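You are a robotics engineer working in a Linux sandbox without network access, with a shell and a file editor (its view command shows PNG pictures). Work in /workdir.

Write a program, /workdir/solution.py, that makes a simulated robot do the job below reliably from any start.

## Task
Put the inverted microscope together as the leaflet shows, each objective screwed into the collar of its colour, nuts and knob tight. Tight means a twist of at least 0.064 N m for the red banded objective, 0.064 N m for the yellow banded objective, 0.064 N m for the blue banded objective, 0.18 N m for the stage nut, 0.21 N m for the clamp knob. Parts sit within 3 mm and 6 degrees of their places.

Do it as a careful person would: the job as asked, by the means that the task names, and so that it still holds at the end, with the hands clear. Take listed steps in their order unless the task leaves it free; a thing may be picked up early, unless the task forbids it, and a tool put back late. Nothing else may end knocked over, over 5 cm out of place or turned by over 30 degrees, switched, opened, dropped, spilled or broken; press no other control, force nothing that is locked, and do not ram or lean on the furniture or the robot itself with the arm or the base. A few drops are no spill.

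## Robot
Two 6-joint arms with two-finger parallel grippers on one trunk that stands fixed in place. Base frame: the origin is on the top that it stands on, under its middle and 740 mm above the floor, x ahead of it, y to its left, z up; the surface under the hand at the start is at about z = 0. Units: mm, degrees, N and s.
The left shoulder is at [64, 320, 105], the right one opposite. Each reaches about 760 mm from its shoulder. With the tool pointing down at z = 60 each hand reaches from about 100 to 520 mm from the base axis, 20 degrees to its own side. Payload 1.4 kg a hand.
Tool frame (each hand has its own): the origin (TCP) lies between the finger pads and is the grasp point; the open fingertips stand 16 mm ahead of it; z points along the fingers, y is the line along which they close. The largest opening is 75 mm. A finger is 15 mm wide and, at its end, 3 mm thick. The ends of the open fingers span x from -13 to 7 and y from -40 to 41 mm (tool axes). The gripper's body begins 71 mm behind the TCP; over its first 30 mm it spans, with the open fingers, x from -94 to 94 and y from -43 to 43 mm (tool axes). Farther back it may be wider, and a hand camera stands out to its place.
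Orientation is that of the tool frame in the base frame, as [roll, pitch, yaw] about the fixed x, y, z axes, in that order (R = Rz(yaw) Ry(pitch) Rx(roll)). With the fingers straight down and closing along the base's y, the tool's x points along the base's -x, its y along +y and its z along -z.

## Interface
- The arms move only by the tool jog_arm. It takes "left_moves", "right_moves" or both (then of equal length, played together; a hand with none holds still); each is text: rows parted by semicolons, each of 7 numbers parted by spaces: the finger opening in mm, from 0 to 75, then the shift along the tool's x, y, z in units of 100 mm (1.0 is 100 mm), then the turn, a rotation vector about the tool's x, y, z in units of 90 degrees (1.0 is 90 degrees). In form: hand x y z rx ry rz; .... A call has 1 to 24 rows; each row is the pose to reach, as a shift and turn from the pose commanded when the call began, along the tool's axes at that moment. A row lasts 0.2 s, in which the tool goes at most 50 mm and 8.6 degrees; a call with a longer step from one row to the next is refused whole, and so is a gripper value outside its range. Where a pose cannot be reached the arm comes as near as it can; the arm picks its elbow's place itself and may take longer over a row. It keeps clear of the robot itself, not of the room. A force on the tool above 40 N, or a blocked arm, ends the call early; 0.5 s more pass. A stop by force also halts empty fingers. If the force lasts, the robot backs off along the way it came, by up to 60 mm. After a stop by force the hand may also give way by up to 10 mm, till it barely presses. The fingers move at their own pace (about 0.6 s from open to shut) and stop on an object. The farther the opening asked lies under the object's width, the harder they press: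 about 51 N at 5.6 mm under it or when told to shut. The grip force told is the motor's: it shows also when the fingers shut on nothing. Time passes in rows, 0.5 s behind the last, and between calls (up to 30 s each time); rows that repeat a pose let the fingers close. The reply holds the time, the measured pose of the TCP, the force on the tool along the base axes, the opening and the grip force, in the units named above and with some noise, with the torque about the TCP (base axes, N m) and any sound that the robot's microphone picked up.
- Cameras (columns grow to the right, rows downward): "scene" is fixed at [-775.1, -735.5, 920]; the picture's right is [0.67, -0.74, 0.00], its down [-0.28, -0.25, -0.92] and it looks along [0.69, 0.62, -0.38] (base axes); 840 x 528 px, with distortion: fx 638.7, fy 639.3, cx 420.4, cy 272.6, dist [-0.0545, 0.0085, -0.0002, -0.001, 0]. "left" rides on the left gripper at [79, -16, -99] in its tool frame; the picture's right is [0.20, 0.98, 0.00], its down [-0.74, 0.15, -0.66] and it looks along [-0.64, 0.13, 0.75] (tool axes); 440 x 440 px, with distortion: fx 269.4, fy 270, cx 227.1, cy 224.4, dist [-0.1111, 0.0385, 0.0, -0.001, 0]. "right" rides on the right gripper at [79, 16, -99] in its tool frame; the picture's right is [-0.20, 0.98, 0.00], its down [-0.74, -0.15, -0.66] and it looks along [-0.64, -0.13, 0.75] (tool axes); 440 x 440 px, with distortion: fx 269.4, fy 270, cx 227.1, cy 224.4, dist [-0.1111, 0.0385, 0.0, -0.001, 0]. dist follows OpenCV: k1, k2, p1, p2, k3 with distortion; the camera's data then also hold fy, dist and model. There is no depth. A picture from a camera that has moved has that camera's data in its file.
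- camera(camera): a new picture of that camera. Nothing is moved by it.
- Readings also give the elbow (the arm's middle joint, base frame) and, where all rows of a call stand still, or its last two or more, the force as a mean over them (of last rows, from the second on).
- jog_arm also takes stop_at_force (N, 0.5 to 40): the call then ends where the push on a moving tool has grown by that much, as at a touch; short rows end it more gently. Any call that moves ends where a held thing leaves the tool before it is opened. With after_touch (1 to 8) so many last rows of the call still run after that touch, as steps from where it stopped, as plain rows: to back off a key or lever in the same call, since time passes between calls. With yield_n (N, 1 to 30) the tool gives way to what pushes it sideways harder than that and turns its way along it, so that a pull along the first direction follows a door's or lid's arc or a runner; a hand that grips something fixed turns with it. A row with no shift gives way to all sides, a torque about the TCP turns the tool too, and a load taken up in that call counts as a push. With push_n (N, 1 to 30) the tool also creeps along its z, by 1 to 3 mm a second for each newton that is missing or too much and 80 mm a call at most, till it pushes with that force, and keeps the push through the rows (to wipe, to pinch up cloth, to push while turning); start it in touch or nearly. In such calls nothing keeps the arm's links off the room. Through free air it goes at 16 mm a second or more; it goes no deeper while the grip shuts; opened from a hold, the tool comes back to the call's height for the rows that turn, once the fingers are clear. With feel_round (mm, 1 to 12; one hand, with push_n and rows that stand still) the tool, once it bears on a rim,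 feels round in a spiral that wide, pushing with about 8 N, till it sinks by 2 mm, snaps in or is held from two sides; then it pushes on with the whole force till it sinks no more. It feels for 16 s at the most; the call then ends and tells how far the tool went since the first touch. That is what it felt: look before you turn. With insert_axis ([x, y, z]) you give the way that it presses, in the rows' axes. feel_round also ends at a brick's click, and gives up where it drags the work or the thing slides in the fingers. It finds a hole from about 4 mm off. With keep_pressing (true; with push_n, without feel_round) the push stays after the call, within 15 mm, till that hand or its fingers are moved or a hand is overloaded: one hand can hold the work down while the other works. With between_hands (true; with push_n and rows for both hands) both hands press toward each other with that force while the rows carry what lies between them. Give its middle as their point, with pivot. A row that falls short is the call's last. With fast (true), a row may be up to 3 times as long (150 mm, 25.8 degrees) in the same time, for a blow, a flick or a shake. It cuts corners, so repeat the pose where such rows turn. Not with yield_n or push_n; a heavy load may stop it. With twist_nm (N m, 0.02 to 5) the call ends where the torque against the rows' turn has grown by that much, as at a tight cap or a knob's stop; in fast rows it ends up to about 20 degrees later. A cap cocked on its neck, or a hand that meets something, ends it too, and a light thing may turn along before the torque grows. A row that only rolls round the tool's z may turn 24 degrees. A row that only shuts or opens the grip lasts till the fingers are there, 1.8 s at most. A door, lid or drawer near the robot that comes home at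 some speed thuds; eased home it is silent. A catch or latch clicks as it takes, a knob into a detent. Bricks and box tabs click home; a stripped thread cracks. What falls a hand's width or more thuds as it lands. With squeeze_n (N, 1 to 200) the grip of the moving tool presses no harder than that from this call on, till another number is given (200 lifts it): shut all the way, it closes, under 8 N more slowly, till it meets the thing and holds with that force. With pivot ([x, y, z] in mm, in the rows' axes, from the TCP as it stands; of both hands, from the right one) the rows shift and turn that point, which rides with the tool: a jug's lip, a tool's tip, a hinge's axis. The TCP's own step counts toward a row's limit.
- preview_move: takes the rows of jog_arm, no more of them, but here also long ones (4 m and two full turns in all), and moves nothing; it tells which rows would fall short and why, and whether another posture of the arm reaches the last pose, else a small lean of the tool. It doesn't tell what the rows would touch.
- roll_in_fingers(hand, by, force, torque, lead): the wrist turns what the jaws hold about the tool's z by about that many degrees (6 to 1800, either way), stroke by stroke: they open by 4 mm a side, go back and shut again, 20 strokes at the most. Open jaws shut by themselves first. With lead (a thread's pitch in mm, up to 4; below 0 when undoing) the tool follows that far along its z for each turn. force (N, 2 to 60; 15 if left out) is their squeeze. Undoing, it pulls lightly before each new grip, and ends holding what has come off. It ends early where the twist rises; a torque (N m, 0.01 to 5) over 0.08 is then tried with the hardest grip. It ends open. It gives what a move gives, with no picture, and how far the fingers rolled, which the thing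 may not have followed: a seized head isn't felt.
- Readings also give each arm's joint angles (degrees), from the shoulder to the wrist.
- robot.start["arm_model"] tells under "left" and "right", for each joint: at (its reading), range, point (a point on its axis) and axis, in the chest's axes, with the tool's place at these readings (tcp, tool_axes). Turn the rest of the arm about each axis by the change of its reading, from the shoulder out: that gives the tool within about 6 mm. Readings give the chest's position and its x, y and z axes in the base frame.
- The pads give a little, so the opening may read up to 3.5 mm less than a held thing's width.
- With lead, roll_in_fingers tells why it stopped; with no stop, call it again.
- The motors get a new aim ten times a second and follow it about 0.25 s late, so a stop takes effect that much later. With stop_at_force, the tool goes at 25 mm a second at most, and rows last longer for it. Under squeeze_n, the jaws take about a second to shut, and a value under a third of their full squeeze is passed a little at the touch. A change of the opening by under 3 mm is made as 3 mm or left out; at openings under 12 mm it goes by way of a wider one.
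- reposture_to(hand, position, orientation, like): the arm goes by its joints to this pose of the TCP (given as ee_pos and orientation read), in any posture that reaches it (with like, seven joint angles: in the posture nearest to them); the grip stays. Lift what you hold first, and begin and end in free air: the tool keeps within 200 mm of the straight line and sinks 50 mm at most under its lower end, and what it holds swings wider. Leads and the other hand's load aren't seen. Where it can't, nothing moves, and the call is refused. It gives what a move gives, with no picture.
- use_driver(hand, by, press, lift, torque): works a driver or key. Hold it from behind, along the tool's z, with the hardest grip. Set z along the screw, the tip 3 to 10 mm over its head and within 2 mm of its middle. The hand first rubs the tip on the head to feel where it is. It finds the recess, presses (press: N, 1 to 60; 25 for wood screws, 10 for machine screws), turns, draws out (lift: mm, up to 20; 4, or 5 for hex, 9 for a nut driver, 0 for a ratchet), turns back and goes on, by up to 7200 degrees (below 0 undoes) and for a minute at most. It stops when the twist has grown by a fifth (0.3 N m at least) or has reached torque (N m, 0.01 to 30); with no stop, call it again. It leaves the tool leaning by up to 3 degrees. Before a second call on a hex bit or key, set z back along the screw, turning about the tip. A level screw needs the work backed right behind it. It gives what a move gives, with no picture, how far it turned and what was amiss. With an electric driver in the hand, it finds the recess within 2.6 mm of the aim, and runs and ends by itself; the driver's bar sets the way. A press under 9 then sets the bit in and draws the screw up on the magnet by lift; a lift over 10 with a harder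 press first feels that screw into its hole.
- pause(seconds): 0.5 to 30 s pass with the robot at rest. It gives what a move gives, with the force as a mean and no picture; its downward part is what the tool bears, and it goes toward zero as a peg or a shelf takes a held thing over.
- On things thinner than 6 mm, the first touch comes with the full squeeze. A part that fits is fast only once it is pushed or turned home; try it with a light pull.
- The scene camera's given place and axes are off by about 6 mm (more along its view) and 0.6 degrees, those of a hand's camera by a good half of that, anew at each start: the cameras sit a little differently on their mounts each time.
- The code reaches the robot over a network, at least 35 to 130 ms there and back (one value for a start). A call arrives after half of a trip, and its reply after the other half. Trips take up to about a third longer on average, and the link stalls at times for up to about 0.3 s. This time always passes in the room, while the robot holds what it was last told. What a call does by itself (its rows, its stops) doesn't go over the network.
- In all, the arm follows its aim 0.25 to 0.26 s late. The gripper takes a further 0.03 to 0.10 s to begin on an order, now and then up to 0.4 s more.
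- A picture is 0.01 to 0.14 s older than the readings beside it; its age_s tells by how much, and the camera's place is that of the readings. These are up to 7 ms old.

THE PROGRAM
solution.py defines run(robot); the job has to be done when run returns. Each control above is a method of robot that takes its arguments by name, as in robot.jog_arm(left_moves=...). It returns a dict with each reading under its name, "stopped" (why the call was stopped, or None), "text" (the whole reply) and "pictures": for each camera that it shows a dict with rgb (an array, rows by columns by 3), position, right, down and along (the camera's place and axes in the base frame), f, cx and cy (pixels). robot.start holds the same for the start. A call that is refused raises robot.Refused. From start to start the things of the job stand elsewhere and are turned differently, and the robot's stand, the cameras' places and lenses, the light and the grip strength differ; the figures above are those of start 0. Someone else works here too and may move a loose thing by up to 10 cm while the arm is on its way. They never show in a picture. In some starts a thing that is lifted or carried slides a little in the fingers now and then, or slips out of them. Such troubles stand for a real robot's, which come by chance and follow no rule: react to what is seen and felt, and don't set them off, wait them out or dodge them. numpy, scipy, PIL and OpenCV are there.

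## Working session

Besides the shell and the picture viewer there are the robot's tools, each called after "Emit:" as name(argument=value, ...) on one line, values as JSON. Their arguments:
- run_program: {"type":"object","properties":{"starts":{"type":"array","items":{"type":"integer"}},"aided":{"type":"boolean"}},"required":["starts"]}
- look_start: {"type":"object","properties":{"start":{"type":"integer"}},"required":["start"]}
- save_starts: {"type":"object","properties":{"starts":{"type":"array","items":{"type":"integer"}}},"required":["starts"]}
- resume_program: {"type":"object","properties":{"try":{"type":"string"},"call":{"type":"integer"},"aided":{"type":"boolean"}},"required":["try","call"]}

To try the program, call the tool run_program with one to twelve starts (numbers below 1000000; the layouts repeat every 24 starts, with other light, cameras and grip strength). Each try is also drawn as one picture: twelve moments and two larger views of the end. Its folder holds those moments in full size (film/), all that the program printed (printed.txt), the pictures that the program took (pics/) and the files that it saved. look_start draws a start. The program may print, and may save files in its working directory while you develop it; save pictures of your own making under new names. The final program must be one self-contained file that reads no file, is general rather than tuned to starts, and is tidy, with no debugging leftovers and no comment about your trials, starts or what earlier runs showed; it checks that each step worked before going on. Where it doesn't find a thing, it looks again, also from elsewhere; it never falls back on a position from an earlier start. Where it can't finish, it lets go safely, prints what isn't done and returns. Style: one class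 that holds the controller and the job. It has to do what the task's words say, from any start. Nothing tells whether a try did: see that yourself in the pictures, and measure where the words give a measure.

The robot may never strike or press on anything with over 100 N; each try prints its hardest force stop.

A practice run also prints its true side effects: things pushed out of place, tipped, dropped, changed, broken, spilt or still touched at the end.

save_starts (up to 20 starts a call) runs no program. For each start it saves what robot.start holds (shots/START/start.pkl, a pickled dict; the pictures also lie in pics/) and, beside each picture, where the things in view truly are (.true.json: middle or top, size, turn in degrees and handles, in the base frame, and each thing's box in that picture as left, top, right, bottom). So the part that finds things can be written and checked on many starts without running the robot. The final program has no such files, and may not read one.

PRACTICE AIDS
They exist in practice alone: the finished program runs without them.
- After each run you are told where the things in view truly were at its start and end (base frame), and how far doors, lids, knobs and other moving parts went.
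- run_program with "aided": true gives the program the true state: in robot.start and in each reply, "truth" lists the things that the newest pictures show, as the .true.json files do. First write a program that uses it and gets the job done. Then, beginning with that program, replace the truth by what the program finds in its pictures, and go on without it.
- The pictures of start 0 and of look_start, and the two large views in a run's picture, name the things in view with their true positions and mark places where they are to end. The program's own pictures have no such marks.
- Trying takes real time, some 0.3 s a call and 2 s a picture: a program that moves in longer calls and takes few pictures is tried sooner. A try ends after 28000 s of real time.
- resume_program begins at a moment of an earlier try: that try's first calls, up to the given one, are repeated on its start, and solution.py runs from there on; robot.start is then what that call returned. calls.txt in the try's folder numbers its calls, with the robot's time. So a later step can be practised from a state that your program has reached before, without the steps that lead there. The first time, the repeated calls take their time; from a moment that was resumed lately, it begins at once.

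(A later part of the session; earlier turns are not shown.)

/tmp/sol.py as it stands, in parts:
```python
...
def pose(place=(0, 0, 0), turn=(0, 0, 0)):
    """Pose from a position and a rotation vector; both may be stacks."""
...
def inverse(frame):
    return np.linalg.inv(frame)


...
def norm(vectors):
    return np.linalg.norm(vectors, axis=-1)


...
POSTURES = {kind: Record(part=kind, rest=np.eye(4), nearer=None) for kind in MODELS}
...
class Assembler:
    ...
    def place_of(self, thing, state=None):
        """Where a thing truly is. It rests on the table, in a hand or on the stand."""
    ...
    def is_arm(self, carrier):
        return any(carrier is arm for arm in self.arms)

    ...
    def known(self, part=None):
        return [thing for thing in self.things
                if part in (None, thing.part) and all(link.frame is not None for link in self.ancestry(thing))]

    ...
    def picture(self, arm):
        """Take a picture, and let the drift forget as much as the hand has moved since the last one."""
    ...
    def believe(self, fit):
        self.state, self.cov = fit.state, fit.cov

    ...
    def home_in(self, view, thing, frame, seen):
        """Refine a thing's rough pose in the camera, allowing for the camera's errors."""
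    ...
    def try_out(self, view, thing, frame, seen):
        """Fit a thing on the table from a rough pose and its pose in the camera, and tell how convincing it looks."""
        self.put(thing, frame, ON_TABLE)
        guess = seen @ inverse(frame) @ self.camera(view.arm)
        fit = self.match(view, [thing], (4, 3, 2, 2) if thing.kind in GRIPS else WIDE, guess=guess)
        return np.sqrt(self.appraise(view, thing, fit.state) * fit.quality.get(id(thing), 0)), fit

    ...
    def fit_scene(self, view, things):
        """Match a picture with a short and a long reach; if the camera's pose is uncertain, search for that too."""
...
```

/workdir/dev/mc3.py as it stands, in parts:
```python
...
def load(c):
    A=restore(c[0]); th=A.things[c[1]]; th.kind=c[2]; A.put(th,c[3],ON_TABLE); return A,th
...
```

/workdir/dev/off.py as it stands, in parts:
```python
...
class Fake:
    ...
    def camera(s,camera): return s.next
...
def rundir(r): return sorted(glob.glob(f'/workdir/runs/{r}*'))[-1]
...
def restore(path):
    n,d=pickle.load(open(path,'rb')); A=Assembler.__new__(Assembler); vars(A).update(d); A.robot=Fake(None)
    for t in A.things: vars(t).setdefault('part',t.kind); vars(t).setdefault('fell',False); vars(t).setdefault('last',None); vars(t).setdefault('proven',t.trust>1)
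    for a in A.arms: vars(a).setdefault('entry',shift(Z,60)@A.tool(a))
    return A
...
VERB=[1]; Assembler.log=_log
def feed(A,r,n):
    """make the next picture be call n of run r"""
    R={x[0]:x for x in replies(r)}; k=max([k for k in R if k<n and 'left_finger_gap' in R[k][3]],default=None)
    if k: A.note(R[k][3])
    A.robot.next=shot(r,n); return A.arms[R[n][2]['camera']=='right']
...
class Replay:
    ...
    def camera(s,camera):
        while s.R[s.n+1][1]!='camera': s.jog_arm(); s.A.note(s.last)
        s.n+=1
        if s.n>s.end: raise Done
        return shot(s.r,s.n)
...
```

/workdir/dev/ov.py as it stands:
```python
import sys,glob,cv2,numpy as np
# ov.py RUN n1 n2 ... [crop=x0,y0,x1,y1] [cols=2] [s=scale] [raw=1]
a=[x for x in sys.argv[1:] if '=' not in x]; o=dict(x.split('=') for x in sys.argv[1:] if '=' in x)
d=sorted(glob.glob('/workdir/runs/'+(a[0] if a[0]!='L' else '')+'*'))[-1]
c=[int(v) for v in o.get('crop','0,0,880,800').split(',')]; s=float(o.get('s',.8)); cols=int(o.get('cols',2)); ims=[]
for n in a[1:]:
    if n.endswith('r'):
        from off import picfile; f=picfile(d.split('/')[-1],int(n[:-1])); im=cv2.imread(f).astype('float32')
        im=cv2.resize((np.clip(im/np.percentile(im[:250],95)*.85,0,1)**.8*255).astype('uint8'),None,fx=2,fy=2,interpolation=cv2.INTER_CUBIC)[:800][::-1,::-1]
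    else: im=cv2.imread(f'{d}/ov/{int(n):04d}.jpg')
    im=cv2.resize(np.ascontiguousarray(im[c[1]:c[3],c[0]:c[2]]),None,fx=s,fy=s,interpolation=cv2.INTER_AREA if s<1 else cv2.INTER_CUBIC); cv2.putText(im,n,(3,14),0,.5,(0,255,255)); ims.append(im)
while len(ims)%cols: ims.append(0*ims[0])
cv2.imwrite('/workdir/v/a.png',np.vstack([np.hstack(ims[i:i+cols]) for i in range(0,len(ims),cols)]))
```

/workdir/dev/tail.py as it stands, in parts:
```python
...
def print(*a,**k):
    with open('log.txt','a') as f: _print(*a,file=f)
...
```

View /workdir/v/a.png

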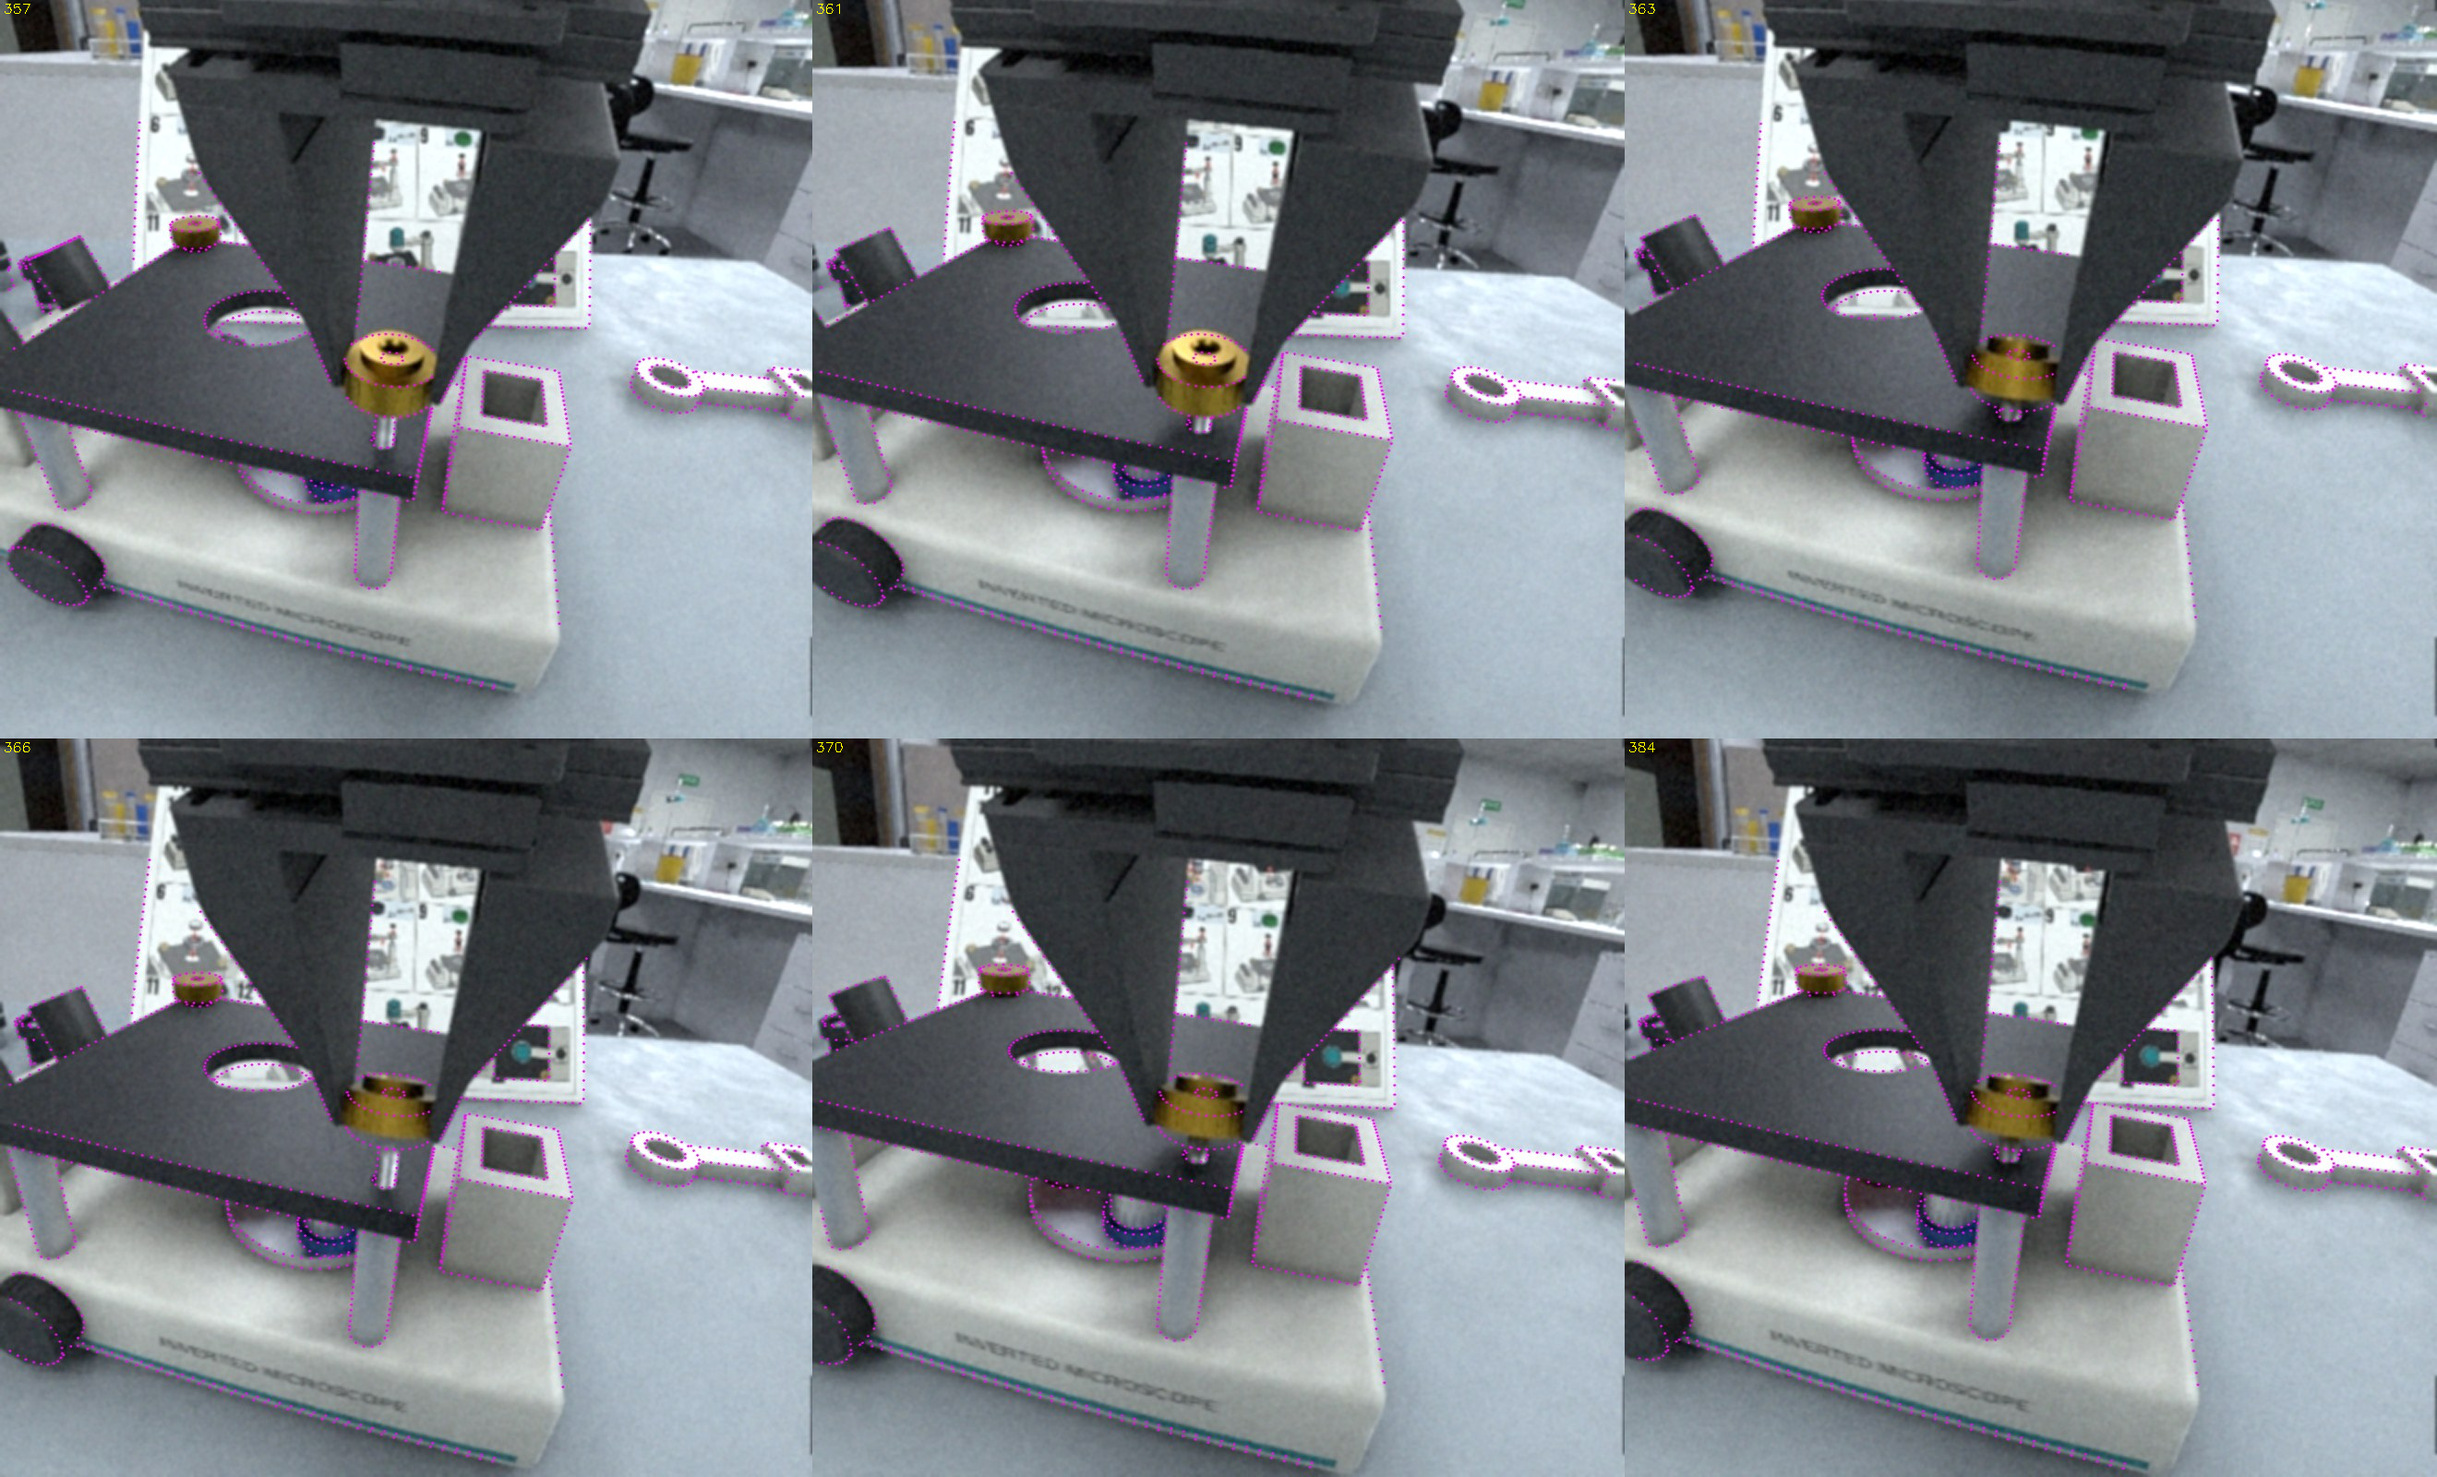

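```bash
cd /workdir/dev; python3 ov.py 047_start22 340r 344r 346r 352r 355r 363r 467r 523r s=.5 cols=4 2>&1 | tail -2; cp ../v/a.png ../v/b.png
```

```text
(no output)
```

View /workdir/v/b.png

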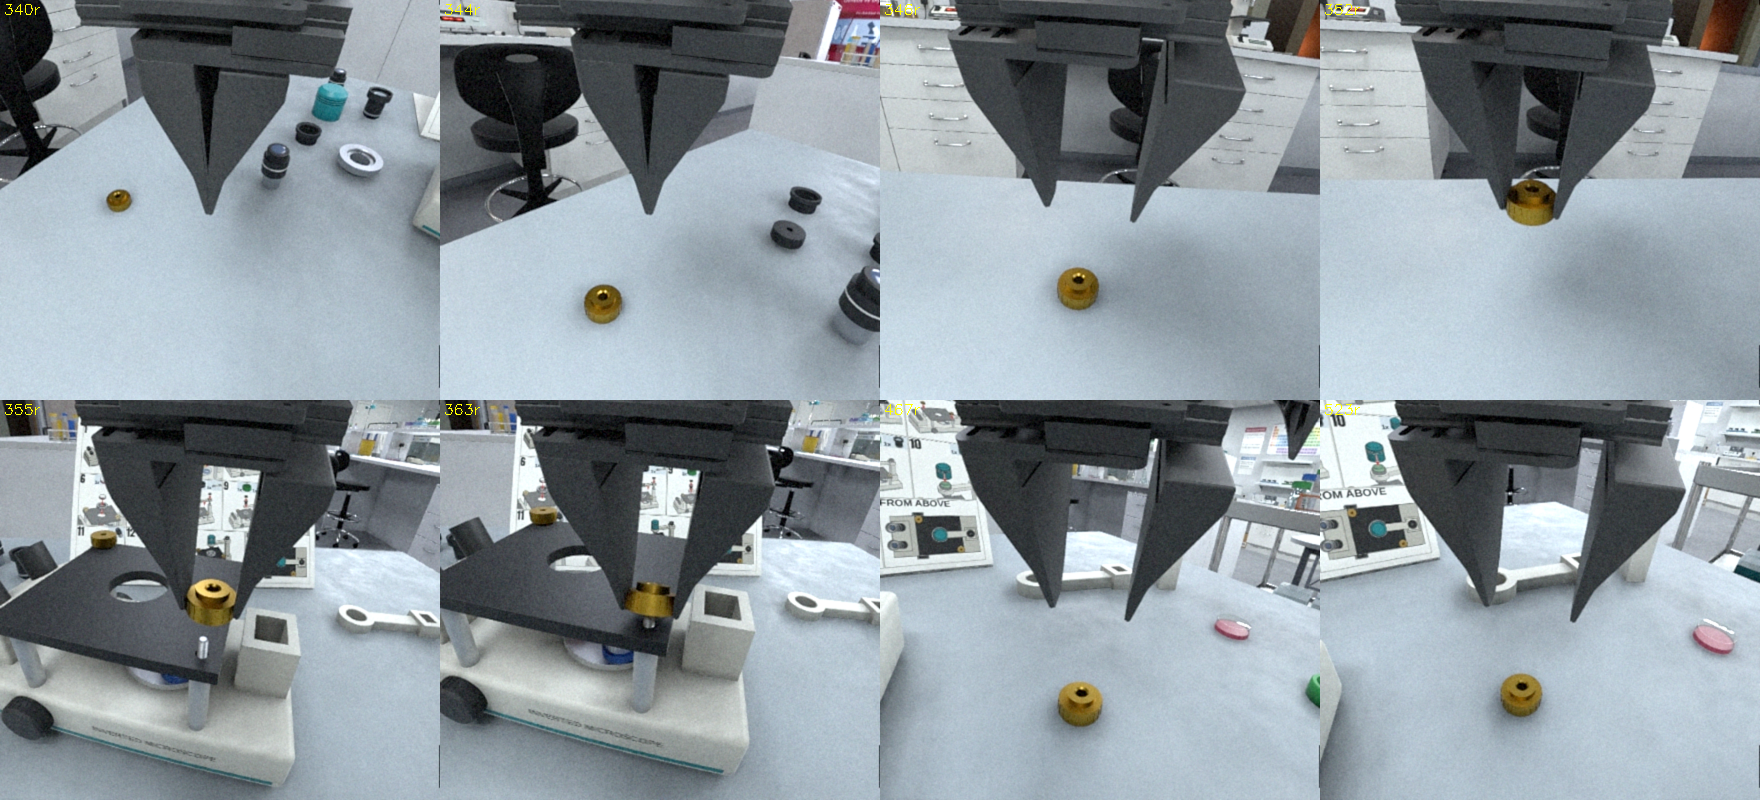

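```bash
cd /workdir; sed -n 330,496p src/b_see.py; grep -n "'stage nut'\|'clamp knob'" src/a_head.py; python3 dev/final.py; cp solution.py dev/solution_048.py
```

```text
            frames = np.array([frame for _, frame in scene])
            point = carry(frames[edges.owner], edges.local[:, None])[:, 0]
            pixel = project(view, point)
            if reach is None:
                offset = ((project(view, carry(guess, point)) - pixel) * edges.normal).sum(1)
                clear, weight = 0 * offset, .2
            else:
                offset, clear = measure(view, edges, pixel, reach, room if reach <= 3 else None)
                weight = clear * (room.min(1) > 2.2) / (1 + (offset / (.25 * reach)) ** 2) / (.17 * reach) ** 2
            weight = weight * np.minimum(1, 5 / np.bincount(edges.curve)[edges.curve])
            slope = np.stack([((project(view, point + .01 * axis) - pixel) * edges.normal).sum(1) / .01
                              for axis in (X, Y, Z)], -1) @ camera[:3, :3].T
            rows = np.c_[slope, np.cross(carry(camera, point), slope)]
            information, pull = np.zeros_like(self.cov), np.zeros_like(state)
            for index in np.unique(edges.owner):
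                mine, motion = edges.owner == index, motions[id(owners[index])] - motions[arm.name]
                weighted = rows[mine].T * weight[mine]
                information += motion.T @ (weighted @ rows[mine]) @ motion
                pull += motion.T @ (weighted @ (offset[mine] + rows[mine] @ (motion @ (state - self.state))))
            gain = np.linalg.inv(np.eye(len(state)) + information @ self.cov)
            cov = self.cov @ gain
            state, surprise = self.state + cov @ pull, (gain @ pull) @ cov @ pull
        plain = edges.sides[:, 0] == edges.sides[:, 1]
        count = np.where(plain, .3, 1) * np.where(room.min(1) > 2.2, 1, .2)
        agreed = np.bincount(edges.owner, count * (clear > .2) * (abs(offset) < .9), len(owners))
        extent = np.bincount(edges.owner, count, len(owners))
        return Record(state=state, cov=(cov + cov.T) / 2, surprise=surprise, agreed=agreed.sum(), expected=extent.sum(),
                      quality={id(owners[i]): agreed[i] / (extent[i] + 1) for i in subjects},
                      extent={id(owners[i]): extent[i] for i in subjects})

    def believe(self, fit):
        self.state, self.cov = fit.state, fit.cov

    def search(self, view, kind, tilt, level):
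        """The likeliest poses of a kind of thing resting at some level, and in a camera that may be tilted."""
        body, camera, period = MODELS[kind], self.camera(view.arm) @ spin(X, tilt), PERIOD.get(kind, 0)
        slack, anchor = slack_for(body), body.centre * (kind != 'leaflet')
        rows, columns = view.open.shape
        pixels = grid(np.arange(0, columns, slack), np.arange(0, rows, slack))
        points = self.on_level(camera, rays_of(view, pixels), anchor[2] + level)
        distance = norm(points - camera[:3, 3])
        pixel_size = body.radius * view.lens[0, 0] / distance
        keep = self.in_work_area(points) & (distance < 650) & (pixel_size < 330)
        keep &= self.distance_to(self.known(), points) > 0
        if level:
            keep &= self.distance_to(self.known('stand') + self.known('stage plate'), points - (anchor[2] + 2) * Z) < 0
        for stand in self.known('stand'):
            keep &= norm(points - self.place_of(stand)[:3, 3]) < 630
        materials = np.r_[body.cones[:, 10], body.quads[:, 12]]
        key = CREAM if CREAM in materials else int(materials.max() if kind.count('objective') == 0 else materials[3])
        if key != STEEL:
            present = (likeness(view, slack)[key] < .6) | ~view.open
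            keep &= cv2.distanceTransform(present.astype(np.uint8), cv2.DIST_L2, 3)[pixels[:, 1], pixels[:, 0]] < .5 * pixel_size
        cells, found = (pixels // (22 * slack)) @ [1, 100], []
        for cell in np.unique(cells[keep]):
            spots = points[keep & (cells == cell)]
            size = pixel_size[keep & (cells == cell)].mean()
            turns = np.arange(0, 30, np.clip(130 * slack / size, 5, 15)) if period else np.zeros(1)
            away = (spots.mean(0) - camera[:3, 3]) @ [1, 1j, 0]
            for yaw in np.angle(away, True) + [-45, -15, 15] if kind == 'leaflet' else np.arange(0, period or 1, 30):
                frames = pose(spots[:, None], (yaw + turns)[:, None] * Z).reshape(-1, 4, 4) @ pose(-anchor)
                middle = pose(spots.mean(0), (yaw + turns.mean()) * Z) @ pose(-anchor)
                edges = trace(view, [(body, inverse(camera) @ middle)], [0], max(3, size / 7), slack + 1, False)
                rating = rate(view, thinned(edges, 70), inverse(camera) @ frames, slack)
                found.append((rating.max(), frames[rating.argmax()]))
        best = []
        for rating, frame in sorted(found, key=lambda item: -item[0]):
            if rating < .2 or len(best) > slack:
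                break
            change = [untwist(inverse(other) @ frame) for other in best]
            if all(norm(c[:3]) > min(.4 * body.radius, 40) or period and abs(c[5]) > 20 for c in change):
                best.append(frame)
        return [(frame, inverse(camera) @ frame) for frame in best]

    def distance_to(self, things, points):
        """Signed distance from points to the nearest solid of some things, up to 130 mm."""
        flat = points.reshape(-1, 3)
        nearest = np.full(len(flat), 130.)
        for thing in things:
            body = MODELS[thing.kind]
            local = carry(inverse(self.place_of(thing)), flat)
            near = np.flatnonzero(((local - body.centre) ** 2).sum(1) < (body.radius + 130) ** 2)
            for solid in body.solids if len(near) else ():
                beyond = abs(carry(solid[:12].reshape(3, 4), local[near]))
                if not solid[13]:
                    beyond = np.c_[norm(beyond[:, :2]), np.full(len(near), -1e3), beyond[:, 2]]
                beyond -= solid[12:]
                nearest[near] = np.minimum(nearest[near], norm(np.maximum(beyond, 0)) + np.minimum(beyond.max(1), 0))
        return nearest.reshape(points.shape[:-1])

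    def calibrate_mount(self, view):
        """Find how the camera sits on the hand from where it sees the fingers."""
        view = Record(**{**vars(view), 'open': view.open | True})
        edges = trace(view, self.scene(view.arm, self.state)[:3], (0, 1), aside=3)
        edges.local = edges.point
        moves = pose(grid(*[np.arange(-9, 9.1, 1.5)] * 3))
        fits = [self.match(view, [], (4, 3, 2, 2), True, moves[i]) for i in np.argsort(-rate(view, edges, moves, 2))[:4]]
        self.believe(max(fits, key=lambda fit: fit.agreed))

    def appraise(self, view, thing, state):
        """How well a thing's edges and colours agree with a picture."""
        scene = self.scene(view.arm, state)
        index = self.index_of(thing)
        edges = trace(view, scene, [index], 3)
        return rate(view, edges, scene[index][1][None], 1)[0] if len(edges.curve) else 0

    def hunt(self, view, edges, about, cov, count, slack):
        """The move about some axes that best lays traced edges on the picture, by random trials that narrow down."""
        edges.local, root, draws = edges.point, np.linalg.cholesky(cov), np.zeros((1, 6))
        for stage in range(4):
            draws = self.random.choice(draws, count) + self.random.normal(size=(count, 6)) @ root.T * .6 ** stage
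            rating = rate(view, edges, about @ twist(draws) @ inverse(about), max(slack - stage, 2))
            draws = draws[np.argsort(-rating)[:15]]
        return about @ twist(draws[0]) @ inverse(about)

    def home_in(self, view, thing, frame, seen):
        """Refine a thing's rough pose in the camera, allowing for the camera's errors."""
        body, camera, slack = MODELS[thing.kind], self.camera(view.arm), slack_for(MODELS[thing.kind])
        self.put(thing, frame, ON_TABLE)
        centre = carry(seen, [body.centre])[0]
        about = pose(centre, unit(np.cross(Z, centre)) * np.degrees(np.arccos(unit(centre)[2])))
        motions, aside = self.motions(self.state), 1.2 * slack * norm(centre) / view.lens[0, 0]
        slope = np.linalg.solve(screws(camera @ about), motions[id(thing)] - motions[view.arm.name])
        information = np.linalg.inv(slope @ self.cov @ slope.T) + np.diag(np.array([aside, aside, 99, 5, 5, 5]) ** -2.)
        edges = thinned(trace(view, [(body, seen)], [0], 4, 3, False), 130)
        return self.hunt(view, edges, about, np.linalg.inv(information), 40 * slack ** 2, slack) @ seen

    def try_out(self, view, thing, frame, seen):
        """Fit a thing on the table from a rough pose and its pose in the camera, and tell how convincing it looks."""
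        self.put(thing, frame, ON_TABLE)
        guess = seen @ inverse(frame) @ self.camera(view.arm)
        fit = self.match(view, [thing], (4, 3, 2, 2) if thing.kind in GRIPS else WIDE, guess=guess)
        return np.sqrt(self.appraise(view, thing, fit.state) * fit.quality.get(id(thing), 0)), fit

    def scan(self, view, kinds, tilt=0):
        """Look in a picture for those things of some kinds whose place is not known.

        Things that fell are sought in any posture, and on the stand too.
        """
        def missing(kind):
            return next((thing for thing in self.things if thing.frame is None and thing.part == POSTURES[kind].part
                         and (thing.fell or thing.part == kind)), None)

        finds = []
        for kind in filter(missing, kinds):
            thing = missing(kind)
            thing.kind = kind
            for level in LEVELS if thing.fell and kind in GRIPS else [0]:
                for frame, seen in self.search(view, kind, tilt, level):
                    seen = self.home_in(view, thing, frame, seen)
                    merit, fit = self.try_out(view, thing, frame, seen)
                    finds.append(Record(merit=merit - .03 * (kind != thing.part) - .05 * (level > 0), kind=kind, frame=frame,
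                                        seen=seen, centre=self.centre_of(thing, fit.state)))
                    thing.frame = None
        for find in sorted(finds, key=lambda find: -find.merit):
            thing, room = missing(find.kind), self.distance_to(self.known(), find.centre)
            astray = thing and thing.last is not None and norm((find.centre - thing.last)[:2]) > 250
            if thing and room > 5 and find.merit > (.76 if find.kind == 'leaflet' else .63 if astray else .55):
                thing.kind, thing.trust, thing.proven, view.merit[id(thing)] = find.kind, 0, False, find.merit
                self.believe(self.try_out(view, thing, find.frame, find.seen)[1])
                self.log('FOUND', find.kind, find.merit, untwist(self.place_of(thing))[[0, 1, 2, 5]], [f'{f.kind} {f.merit:.2f}' for f in finds if thing.fell and f.merit > .45])

    def loosen(self, thing, spread, axes):
        """Allow for a thing having moved along some axes, which are given in its carrier."""
        root = np.linalg.solve(screws(thing.frame), screws(axes)) * spread
        self.cov[np.ix_(thing.slots, thing.slots)] += root @ root.T

286:    'stage nut': nut_model(13, 14, BRASS),
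298:    'clamp knob': nut_model(16, 16, BLACK),
1925 lines; longest 130 ; open(): False
```

```bash
cd /workdir; echo "pass" > dev/go7.py; echo "/workdir/runs/046_start22/ck/310.pkl /workdir/dev/go7.py" > dev/resume.txt; sh dev/build.sh; grep -n "def nut_model" -A8 src/a_head.py; grep -n "def rate" -A32 src/a_head.py; grep -n "def measure" -A28 src/a_head.py
```

```text
250:def nut_model(radius, height, material):
251-    ribs = radius + .38
252-    return model(lathe((radius - 6, 0, material), (radius - 6, 4, material, SOFT), (radius, 4, material),
253-                       (ribs, 4.8, material, SOFT), (ribs, height - .8, material, SOFT), (radius, height, material),
254-                       (3, height, BLACK), (0, height)))
255-
256-
257-def leaflet_model():
258-    """The board on its easel, with the dark patch of its last drawing. It leans back along x."""
555:def rate(view, edges, frames, slack):
556-    """How well traced edges agree with the picture at each of many poses in the camera, from 0 to 1."""
557-    maps = likeness(view, slack)
558-    pixel = project(view, carry(frames, edges.local).astype(np.float32))
559-    shown = in_picture(view, pixel)
560-
561-    def read(layer, where):
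562-        u, v = np.clip(where + .5, 0, np.array(maps.shape[:0:-1]) - 1).astype(int).transpose(2, 0, 1)
563-        return maps[layer, v, u], view.open[v, u]
564-
565-    direction = np.round(np.arctan2(edges.normal[:, 1], edges.normal[:, 0]) * 8 / np.pi).astype(int) % 8
566-    edge, free = read(direction + len(COLOURS), pixel)
567-    colour = [read(edges.sides[:, i], pixel + k * (slack + 1) * edges.normal)[0] for i, k in enumerate((-1, 1))]
568-    weight = np.where(edges.sides[:, 0] == edges.sides[:, 1], .4, 1)
569-    seen = weight * shown * free
570-    agreement = (.15 + .85 * edge) * (.1 + .9 * colour[0]) ** .5 * (.1 + .9 * colour[1]) ** .5
571-    return (agreement * seen).sum(1) / (.75 * seen.sum(1) + .25 * weight.sum() + 2)
506:def measure(view, edges, pixel, reach, room=None):
507-    """Offset along the normal to the likeliest edge in the picture, and a weight from 0 (none) to 1 (clear)."""
508-    steps = np.arange(-reach - 1, reach + 1.01, .5)
509-    line = pixel[:, None] + edges.normal[:, None] * steps[:, None]
510-    profile = sum(sample(view.image, line + edges.normal[:, None, ::-1] * [k, -k]) for k in (-1.2, 0, 1.2)) / 3
511-    slope, expected = profile[:, 2:] - profile[:, :-2], colour_steps(edges)
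512-    signed = (slope * unit(expected)[:, None]).sum(2)
513-    strength = np.where(norm(expected)[:, None] > .5, np.maximum(signed, 0), norm(slope)) / np.sqrt(3) / view.grain
514-    before, here, after, steps = strength[:, :-2], strength[:, 1:-1], strength[:, 2:], steps[2:-2]
515-    peak = (here >= before) & (here > after) & (here > 1) & in_picture(view, line[:, 2:-2])
516-    if room is not None:
517-        peak &= (steps > -room[:, :1] / 2) & (steps < room[:, 1:] / 2)
518-    merit = peak * np.sqrt(np.minimum(here, 12)) * np.exp(-.5 * (steps / (.6 * reach)) ** 2)
519-    best = np.arange(len(pixel)), merit.argmax(1)
520-    fine = .25 * (before - after)[best] / np.minimum((before + after - 2 * here)[best], -1e-6)
521-    return np.where(merit[best] > 0, steps[best[1]] + fine, reach), np.minimum(here[best] / 5, 1) * (merit[best] > 0)
522-
523-
524-def hues(image):
525-    """Log red/green, log blue/green and log brightness of each pixel."""
526-    logs = np.log(cv2.GaussianBlur(image, (0, 0), .7) + 8)
527-    return np.dstack([logs[..., 0] - logs[..., 1], logs[..., 2] - logs[..., 1], np.log(np.exp(logs).mean(2))])
528-
529-
530-def likeness(view, slack):
531-    """Maps of how well each pixel, or one within `slack`, shows each material and each of eight edge directions.
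532-
533-    With a wide slack, edges count less in clutter.
534-    """
```

Emit:
resume_program(try="045_start22", call=3)

```text
start 22: the program ran to its end; ended at 3 s after 0 calls; force stops 0; side effects: none; picture: runs/048_start22/film.png
truly, at the start (base frame, mm): microscope stand middle [302.0, 297.0, 66.0], turned -106.0 degrees; nosepiece middle [237.0, 539.0, 13.0], turned -97.0 degrees; stage plate middle [215.0, 8.0, 5.0], turned -92.0 degrees; dish ring middle [356.0, 526.0, 9.0], turned -54.0 degrees; culture dish middle [223.0, -145.0, 7.0], turned -55.0 degrees; lamp pillar middle [346.0, -180.0, 91.0], turned -120.0 degrees; lamp arm middle [388.0, -59.0, 11.0], turned -100.0 degrees; condenser middle [522.0, 516.0, 24.0], turned -79.0 degrees; light filter middle [127.0, -111.0, 7.0], turned -94.0 degrees; lamp housing middle [481.0, 591.0, 25.0], turned -92.0 degrees; eyepiece middle [263.0, 622.0, 27.0], turned -101.0 degrees; eyecup middle [383.0, 605.0, 10.0], turned -95.0 degrees; eyepiece middle [561.0, 592.0, 27.0], turned -102.0 degrees; eyecup middle [416.0, 703.0, 10.0], turned -91.0 degrees; red banded objective middle [215.0, 626.0, 17.0], turned -95.0 degrees; blue banded objective middle [91.0, 592.0, 23.0], turned -83.0 degrees
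truly, at the end (base frame, mm): microscope stand middle [302.0, 297.0, 66.0], turned -106.0 degrees; nosepiece middle [237.0, 539.0, 13.0], turned -97.0 degrees; stage plate middle [215.0, 8.0, 5.0], turned -92.0 degrees; dish ring middle [356.0, 526.0, 9.0], turned -54.0 degrees; culture dish middle [223.0, -145.0, 7.0], turned -55.0 degrees; lamp pillar middle [346.0, -180.0, 91.0], turned -120.0 degrees; lamp arm middle [388.0, -59.0, 11.0], turned -100.0 degrees; condenser middle [522.0, 516.0, 24.0], turned -79.0 degrees; light filter middle [127.0, -111.0, 7.0], turned -94.0 degrees; lamp housing middle [481.0, 591.0, 25.0], turned -92.0 degrees; eyepiece middle [263.0, 622.0, 27.0], turned -101.0 degrees; eyecup middle [383.0, 605.0, 10.0], turned -95.0 degrees; eyepiece middle [561.0, 592.0, 27.0], turned -102.0 degrees; eyecup middle [416.0, 703.0, 10.0], turned -91.0 degrees; red banded objective middle [215.0, 626.0, 17.0], turned -95.0 degrees; blue banded objective middle [91.0, 592.0, 23.0], turned -83.0 degrees
real time 0 cpu 0
```

```bash
cd /workdir; grep -l "FOUND [a-z ]*upside down" runs/*/log.txt | while read f; do echo $f; grep "FOUND [a-z ]*upside down" $f | cut -c1-170; done | head -70
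cat > dev/u21.py <<'EOF'
from off import *
VERB[0]=0
def cases(r,parts,near=230,lo=0,hi=10**6):
    L=pickle.load(open(rundir(r)+'/looks.pkl','rb')); cks=sorted(int(os.path.basename(f)[:-4]) for f in glob.glob(rundir(r)+'/ck/*.pkl'))
    for l in L:
        if not lo<=l['n']<=hi: continue
        for kind,F,car,m in l['things']:
            if car is None and m is not None and POSTURES[kind].part in parts and 'its' not in kind:
                d=norm((F-l['cam'])[:3,3])
                if d<near: yield l,kind,F,m,d,max([c for c in cks if c<=l['n']] or cks[:1])
def judge(r,l,kind,F,ck):
    A=restore(f'{rundir(r)}/ck/{ck}.pkl'); arm=feed(A,r,l['n'])
    for a in A.arms: a.held=None
    view=A.picture(arm); part=POSTURES[kind].part
    th=min([t for t in A.things if t.part==part],key=lambda t:(t.carrier is not None and not A.is_arm(t.carrier),0 if t.frame is None else norm((A.place_of(t)-F)[:3,3])))
    for t in A.things:
        if A.is_arm(t.carrier): t.frame=t.carrier=None
    th.frame=None
    A.believe(A.fit_scene(view,[t for t in A.known() if t.kind!='leaflet']))
    seen=inverse(l['cam'])@F; here=pose((*(A.camera(arm)@seen)[:2,3],0)); out=[]
    for k in (part,part+' upside down'):
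        th.kind=k; out.append(A.try_out(view,th,here,A.home_in(view,th,here,seen))[0])
    return out
if __name__=='__main__':
  for r in sys.argv[2:]:
    for l,kind,F,m,d,ck in cases(r,sys.argv[1].split(',')):
        o=judge(r,l,kind,F,ck); print(r,l['n'],kind,'d',round(d),'merit',round(m,2),np.round(o,2),'diff',round(o[1]-o[0],2),flush=True)
EOF
cd dev; (ulimit -v 2500000; timeout 400 python3 u21.py "stage nut" 047_start22 046_start22 046_start51)
```

```text
runs/033_start0/log.txt
[40 112s] FOUND eyecup upside down 0.75 [312.31 611.34   0.01] ['eyecup upside down 0.75']
runs/033_start2/log.txt
[110 284s] FOUND condenser upside down 0.58 [171.44 479.54  -0.02] ['condenser upside down 0.58']
[199 462s] FOUND lamp housing upside down 0.66 [140.78 494.5   -0.01] ['lamp housing 0.46', 'lamp housing upside down 0.66']
runs/034_start0/log.txt
[141 312s] FOUND clamp knob upside down 0.72 [125.87 594.19  -0.01] ['clamp knob 0.60', 'clamp knob on its side 0.46', 'clamp knob on its side 0.53', 'clamp knob upside d
runs/034_start1/log.txt
[85 184s] FOUND condenser upside down 0.75 [147.37 721.53  -0.  ] ['condenser 0.48', 'condenser 0.49', 'condenser on its side 0.57', 'condenser on its side 0.58', 'conden
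[278 733s] FOUND lamp housing upside down 0.63 [164.87 758.3   -0.06] ['lamp housing upside down 0.62', 'lamp housing upside down 0.63']
[280 740s] FOUND lamp housing upside down 0.56 [163.99 759.95  -0.03] ['lamp housing upside down 0.56']
runs/034_start2/log.txt
[115 286s] FOUND eyecup upside down 0.57 [285.58 645.02   0.01] ['condenser 0.83', 'eyecup upside down 0.57']
[124 314s] FOUND eyecup upside down 0.78 [149.75 764.61   0.01] ['eyecup 0.56', 'eyecup upside down 0.78']
runs/034_start7/log.txt
[140 302s] FOUND stage nut upside down 0.68 [150.65 479.16  -0.  ] ['stage nut 0.58', 'stage nut 0.49', 'eyecup 0.73', 'eyecup 0.50', 'eyecup 0.49', 'stage nut on its sid
runs/034_start8/log.txt
[147 318s] FOUND dish ring upside down 0.66 [154.34 732.81  -0.  ] ['dish ring 0.61', 'dish ring upside down 0.66']
runs/040_start30/log.txt
[1043 2171s] FOUND eyepiece upside down 0.76 [251.93 653.28   0.03] ['eyepiece 0.58', 'eyepiece upside down 0.76', 'eyepiece upside down 0.46']
runs/040_start34/log.txt
[735 1574s] FOUND eyepiece upside down 0.75 [316.14 617.38   0.03] ['eyepiece upside down 0.75']
runs/040_start36/log.txt
[341 1191s] FOUND lamp housing upside down 0.62 [512.05 593.25   0.01] ['red objective 0.48', 'red objective 0.49', 'clamp knob 0.49', 'condenser 0.51', 'lamp housing 0.5
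[341 1191s] FOUND eyecup upside down 0.55 [434.99 602.67  -0.  ] ['red objective 0.48', 'red objective 0.49', 'clamp knob 0.49', 'condenser 0.51', 'lamp housing 0.54', 'e
[345 1248s] FOUND eyepiece upside down 0.58 [325.28 665.75  -0.01] ['blue objective 0.65', 'blue objective 0.65', 'clamp knob 0.53', 'clamp knob 0.57', 'eyepiece 0.55', '
[359 1442s] FOUND eyecup upside down 0.56 [354.04 758.42   0.  ] ['nosepiece 0.49', 'red objective 0.51', 'yellow objective 0.46', 'dish ring 0.47', 'clamp knob 0.46', 'l
[367 1541s] FOUND lamp housing upside down 0.58 [506.31 590.72  -0.01] ['red objective 0.49', 'clamp knob 0.48', 'condenser 0.53', 'lamp housing 0.56', 'lamp housing 0.50
[373 1626s] FOUND eyecup upside down 0.59 [325.39 771.42   0.  ] ['red objective 0.57', 'blue objective 0.61', 'clamp knob 0.54', 'condenser 0.47', 'condenser 0.47', 'eye
[388 1791s] FOUND eyecup upside down 0.57 [348.41 757.34   0.  ] ['red objective 0.54', 'yellow objective 0.49', 'dish ring 0.61', 'dish ring 0.49', 'clamp knob 0.54', 'c
[394 1850s] FOUND eyecup upside down 0.6 [368.73 699.56  -0.  ] ['red objective 0.64', 'yellow objective 0.61', 'yellow objective 0.57', 'yellow objective 0.62', 'blue ob
[410 2007s] FOUND lamp housing upside down 0.59 [505.53 589.69  -0.04] ['dish ring 0.50', 'dish ring 0.49', 'clamp knob 0.53', 'clamp knob 0.59', 'clamp knob 0.49', 'eyep
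[416 2064s] FOUND eyecup upside down 0.58 [445.67 778.48   0.  ] ['dish ring 0.49', 'clamp knob 0.47', 'eyepiece 0.52', 'eyepiece 0.47', 'eyecup 0.55', 'eyecup 0.72', 'cl
[418 2081s] FOUND eyecup upside down 0.56 [355.11 689.37  -0.  ] ['dish ring 0.51', 'clamp knob 0.53', 'eyepiece 0.47', 'eyepiece 0.48', 'eyecup 0.47', 'eyecup 0.53', 'di
[420 2098s] FOUND dish ring upside down 0.55 [542.36 745.68  -0.  ] ['dish ring 0.49', 'dish ring 0.53', 'clamp knob 0.59', 'eyepiece 0.51', 'eyepiece 0.52', 'eyecup 0.46
[422 2114s] FOUND clamp knob upside down 0.65 [453.37 801.02   0.03] ['clamp knob 0.53', 'clamp knob 0.66', 'eyepiece 0.49', 'eyecup 0.56', 'eyecup 0.56', 'clamp knob on 
[428 2150s] FOUND lamp housing upside down 0.63 [500.56 588.7    0.01] ['yellow objective 0.56', 'dish ring 0.49', 'eyepiece 0.54', 'eyepiece 0.51', 'eyecup 0.45', 'eyecu
[434 2188s] FOUND eyecup upside down 0.62 [353.94 693.89  -0.01] ['dish ring 0.52', 'clamp knob 0.48', 'clamp knob 0.52', 'clamp knob 0.49', 'eyepiece 0.57', 'eyepiece 0.
[436 2206s] FOUND eyecup upside down 0.74 [371.14 685.88   0.  ] ['dish ring 0.47', 'dish ring 0.47', 'eyepiece 0.48', 'eyepiece 0.54', 'eyecup 0.48', 'eyecup 0.51', 'eye
[436 2206s] FOUND lamp housing upside down 0.56 [501.51 591.44   0.  ] ['dish ring 0.47', 'dish ring 0.47', 'eyepiece 0.48', 'eyepiece 0.54', 'eyecup 0.48', 'eyecup 0.51'
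[440 2235s] FOUND eyecup upside down 0.81 [347.02 679.78   0.  ] ['yellow objective 0.65', 'clamp knob 0.69', 'eyecup 0.59', 'eyecup 0.45', 'eyecup 0.75', 'clamp knob on 
[442 2246s] FOUND clamp knob upside down 0.59 [456.23 802.66   0.  ] ['clamp knob 0.55', 'clamp knob 0.52', 'eyepiece 0.55', 'eyepiece 0.59', 'clamp knob upside down 0.59
[448 2282s] FOUND lamp housing upside down 0.58 [503.29 587.91   0.  ] ['nosepiece 0.46', 'eyepiece 0.57', 'eyepiece 0.56', 'lamp housing on its side 0.49', 'lamp housing
[450 2293s] FOUND eyecup upside down 0.79 [360.46 682.     0.  ] ['dish ring 0.49', 'eyecup 0.64', 'eyecup 0.53', 'lamp housing on its side 0.47', 'lamp housing on its si
[452 2306s] FOUND eyecup upside down 0.74 [336.62 689.85   0.  ] ['dish ring 0.60', 'dish ring 0.50', 'dish ring 0.45', 'eyecup 0.54', 'eyecup 0.45', 'lamp housing on its
[456 2330s] FOUND eyecup upside down 0.69 [338.29 672.93   0.  ] ['eyepiece 0.53', 'eyecup 0.65', 'eyecup 0.60', 'eyecup on its side 0.46', 'eyecup upside down 0.53', 'ey
[462 2362s] FOUND lamp housing upside down 0.56 [508.06 593.47   0.01] ['blue objective 0.58', 'lamp housing 0.52', 'eyepiece 0.50', 'eyepiece 0.50', 'eyecup 0.58', 'eyec
[464 2378s] FOUND eyecup upside down 0.61 [332.23 762.02  -0.  ] ['blue objective 0.70', 'dish ring 0.46', 'dish ring 0.47', 'eyepiece 0.54', 'eyepiece 0.55', 'eyecup 0.5
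[474 2480s] FOUND lamp housing upside down 0.56 [497.95 592.26   0.01] ['red objective 0.55', 'red objective 0.55', 'blue objective 0.65', 'dish ring 0.49', 'clamp knob 0
[486 2570s] FOUND eyecup upside down 0.56 [447.62 779.13  -0.  ] ['dish ring 0.52', 'dish ring 0.48', 'clamp knob 0.56', 'eyepiece 0.47', 'eyecup 0.47', 'eyecup 0.46', 'd
[490 2601s] FOUND clamp knob upside down 0.65 [468.47 789.55  -0.  ] ['dish ring 0.53', 'dish ring 0.47', 'clamp knob 0.50', 'clamp knob 0.50', 'clamp knob 0.48', 'eyepie
[504 2694s] FOUND eyecup upside down 0.59 [351.09 702.63   0.  ] ['dish ring 0.48', 'dish ring 0.46', 'clamp knob 0.51', 'clamp knob 0.54', 'clamp knob 0.52', 'eyepiece 0
[522 2843s] FOUND dish ring upside down 0.58 [369.72 516.98   0.02] ['dish ring 0.47', 'clamp knob 0.55', 'clamp knob 0.51', 'eyepiece 0.49', 'eyecup 0.47', 'eyecup 0.56'
[524 2858s] FOUND eyecup upside down 0.59 [360.64 688.46   0.  ] ['clamp knob 0.60', 'clamp knob 0.58', 'condenser 0.61', 'eyepiece 0.50', 'eyecup 0.56', 'clamp knob on i
[524 2858s] FOUND lamp housing upside down 0.56 [508.91 587.34  -0.  ] ['clamp knob 0.60', 'clamp knob 0.58', 'condenser 0.61', 'eyepiece 0.50', 'eyecup 0.56', 'clamp kno
[526 2870s] FOUND eyecup upside down 0.56 [449.57 777.18   0.  ] ['clamp knob 0.57', 'clamp knob 0.52', 'eyepiece 0.56', 'eyepiece 0.54', 'eyecup 0.48', 'eyecup 0.45', 'e
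[528 2879s] FOUND eyecup upside down 0.58 [353.79 682.28   0.  ] ['dish ring 0.46', 'eyepiece 0.57', 'eyepiece 0.52', 'eyecup 0.50', 'eyecup 0.49', 'dish ring on its side
[536 2919s] FOUND eyecup upside down 0.75 [554.55 763.27  -0.01] ['dish ring 0.60', 'clamp knob 0.60', 'clamp knob 0.56', 'eyepiece 0.48', 'eyecup 0.55', 'eyecup 0.63', '
[540 2947s] FOUND lamp housing upside down 0.61 [503.94 586.38   0.  ] ['nosepiece 0.50', 'dish ring 0.54', 'dish ring 0.49', 'clamp knob 0.51', 'clamp knob 0.67', 'lamp 
[546 2991s] FOUND eyecup upside down 0.6 [448.64 779.25  -0.  ] ['clamp knob 0.47', 'clamp knob 0.48', 'eyepiece 0.50', 'eyepiece 0.56', 'eyecup 0.47', 'eyecup 0.58', 'cl
[548 3007s] FOUND clamp knob upside down 0.58 [457.74 796.27  -0.  ] ['clamp knob 0.68', 'eyepiece 0.68', 'eyepiece 0.47', 'clamp knob on its side 0.57', 'clamp knob upsi
[558 3070s] FOUND lamp housing upside down 0.57 [504.88 585.75   0.  ] ['dish ring 0.54', 'dish ring 0.61', 'eyecup 0.45', 'dish ring on its side 0.58', 'dish ring on its
[562 3099s] FOUND eyecup upside down 0.59 [331.08 686.34   0.  ] ['dish ring 0.51', 'eyepiece 0.58', 'eyepiece 0.64', 'eyecup 0.47', 'eyecup 0.53', 'dish ring on its side
[564 3112s] FOUND eyecup upside down 0.78 [338.43 694.97   0.  ] ['nosepiece 0.47', 'eyepiece 0.60', 'eyecup 0.51', 'eyecup 0.48', 'eyecup 0.75', 'dish ring on its side 0
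[568 3149s] FOUND eyecup upside down 0.79 [361.66 679.7    0.  ] ['eyecup 0.59', 'eyecup 0.50', 'eyecup on its side 0.47', 'eyecup on its side 0.57', 'eyecup upside down 
[583 3214s] FOUND lamp housing upside down 0.59 [503.06 585.76   0.01] ['clamp knob 0.50', 'clamp knob 0.50', 'clamp knob 0.53', 'eyepiece 0.54', 'eyepiece 0.51', 'eyecup
[585 3231s] FOUND clamp knob upside down 0.68 [433.23 609.04  -0.  ] ['clamp knob 0.53', 'clamp knob 0.58', 'clamp knob 0.58', 'eyepiece 0.54', 'eyepiece 0.56', 'dish rin
[593 3272s] FOUND eyecup upside down 0.58 [350.22 677.82   0.  ] ['dish ring 0.76', 'clamp knob 0.57', 'clamp knob 0.69', 'clamp knob 0.48', 'eyepiece 0.53', 'eyepiece 0.
[595 3287s] FOUND lamp housing upside down 0.56 [503.51 585.19   0.  ] ['eyepiece 0.59', 'eyepiece 0.66', 'eyecup 0.50', 'eyecup 0.57', 'lamp housing on its side 0.49', '
[605 3339s] FOUND lamp housing upside down 0.57 [501.36 587.53  -0.  ] ['clamp knob 0.57', 'eyepiece 0.55', 'clamp knob on its side 0.67', 'clamp knob on its side 0.70', 
047_start22 342 stage nut d 197 merit 0.52 [0.57 0.57] diff 0.0
047_start22 344 stage nut d 216 merit 0.63 [0.58 0.74] diff 0.16
047_start22 346 stage nut d 191 merit 0.6 [0.56 0.73] diff 0.17
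047_start22 348 stage nut d 149 merit 0.52 [0.48 0.53] diff 0.05
047_start22 467 stage nut d 180 merit 0.51 [0.08 0.17] diff 0.09
047_start22 469 stage nut upside down d 216 merit 0.62 [0.57 0.6 ] diff 0.03
047_start22 471 stage nut upside down d 171 merit 0.6 [0.54 0.6 ] diff 0.06
047_start22 473 stage nut upside down d 140 merit 0.57 [0.26 0.57] diff 0.31
047_start22 521 stage nut d 212 merit 0.61 [0.59 0.61] diff 0.02
047_start22 523 stage nut d 192 merit 0.36 [0.56 0.7 ] diff 0.14
047_start22 532 stage nut d 225 merit 0.56 [0.57 0.66] diff 0.09
047_start22 534 stage nut d 201 merit 0.19 [0.63 0.63] diff 0.0
047_start22 536 stage nut d 218 merit 0.39 [0.61 0.6 ] diff -0.01
047_start22 538 stage nut d 191 merit 0.34 [0.52 0.7 ] diff 0.18
046_start22 236 stage nut d 192 merit 0.75 [0.75 0.58] diff -0.17
046_start22 238 stage nut d 146 merit 0.74 [0.74 0.38] diff -0.36
046_start22 313 stage nut d 194 merit 0.75 [0.74 0.59] diff -0.15
046_start22 315 stage nut d 145 merit 0.51 [0.51 0.31] diff -0.2
046_start51 249 stage nut d 198 merit 0.74 [0.75 0.6 ] diff -0.15
046_start51 251 stage nut d 144 merit 0.73 [0.75 0.41] diff -0.33
046_start51 251 stage nut d 227 merit 0.58 [0.63 0.5 ] diff -0.13
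046_start51 325 stage nut d 192 merit 0.79 [0.79 0.61] diff -0.17
046_start51 327 stage nut d 147 merit 0.73 [0.75 0.49] diff -0.25
```

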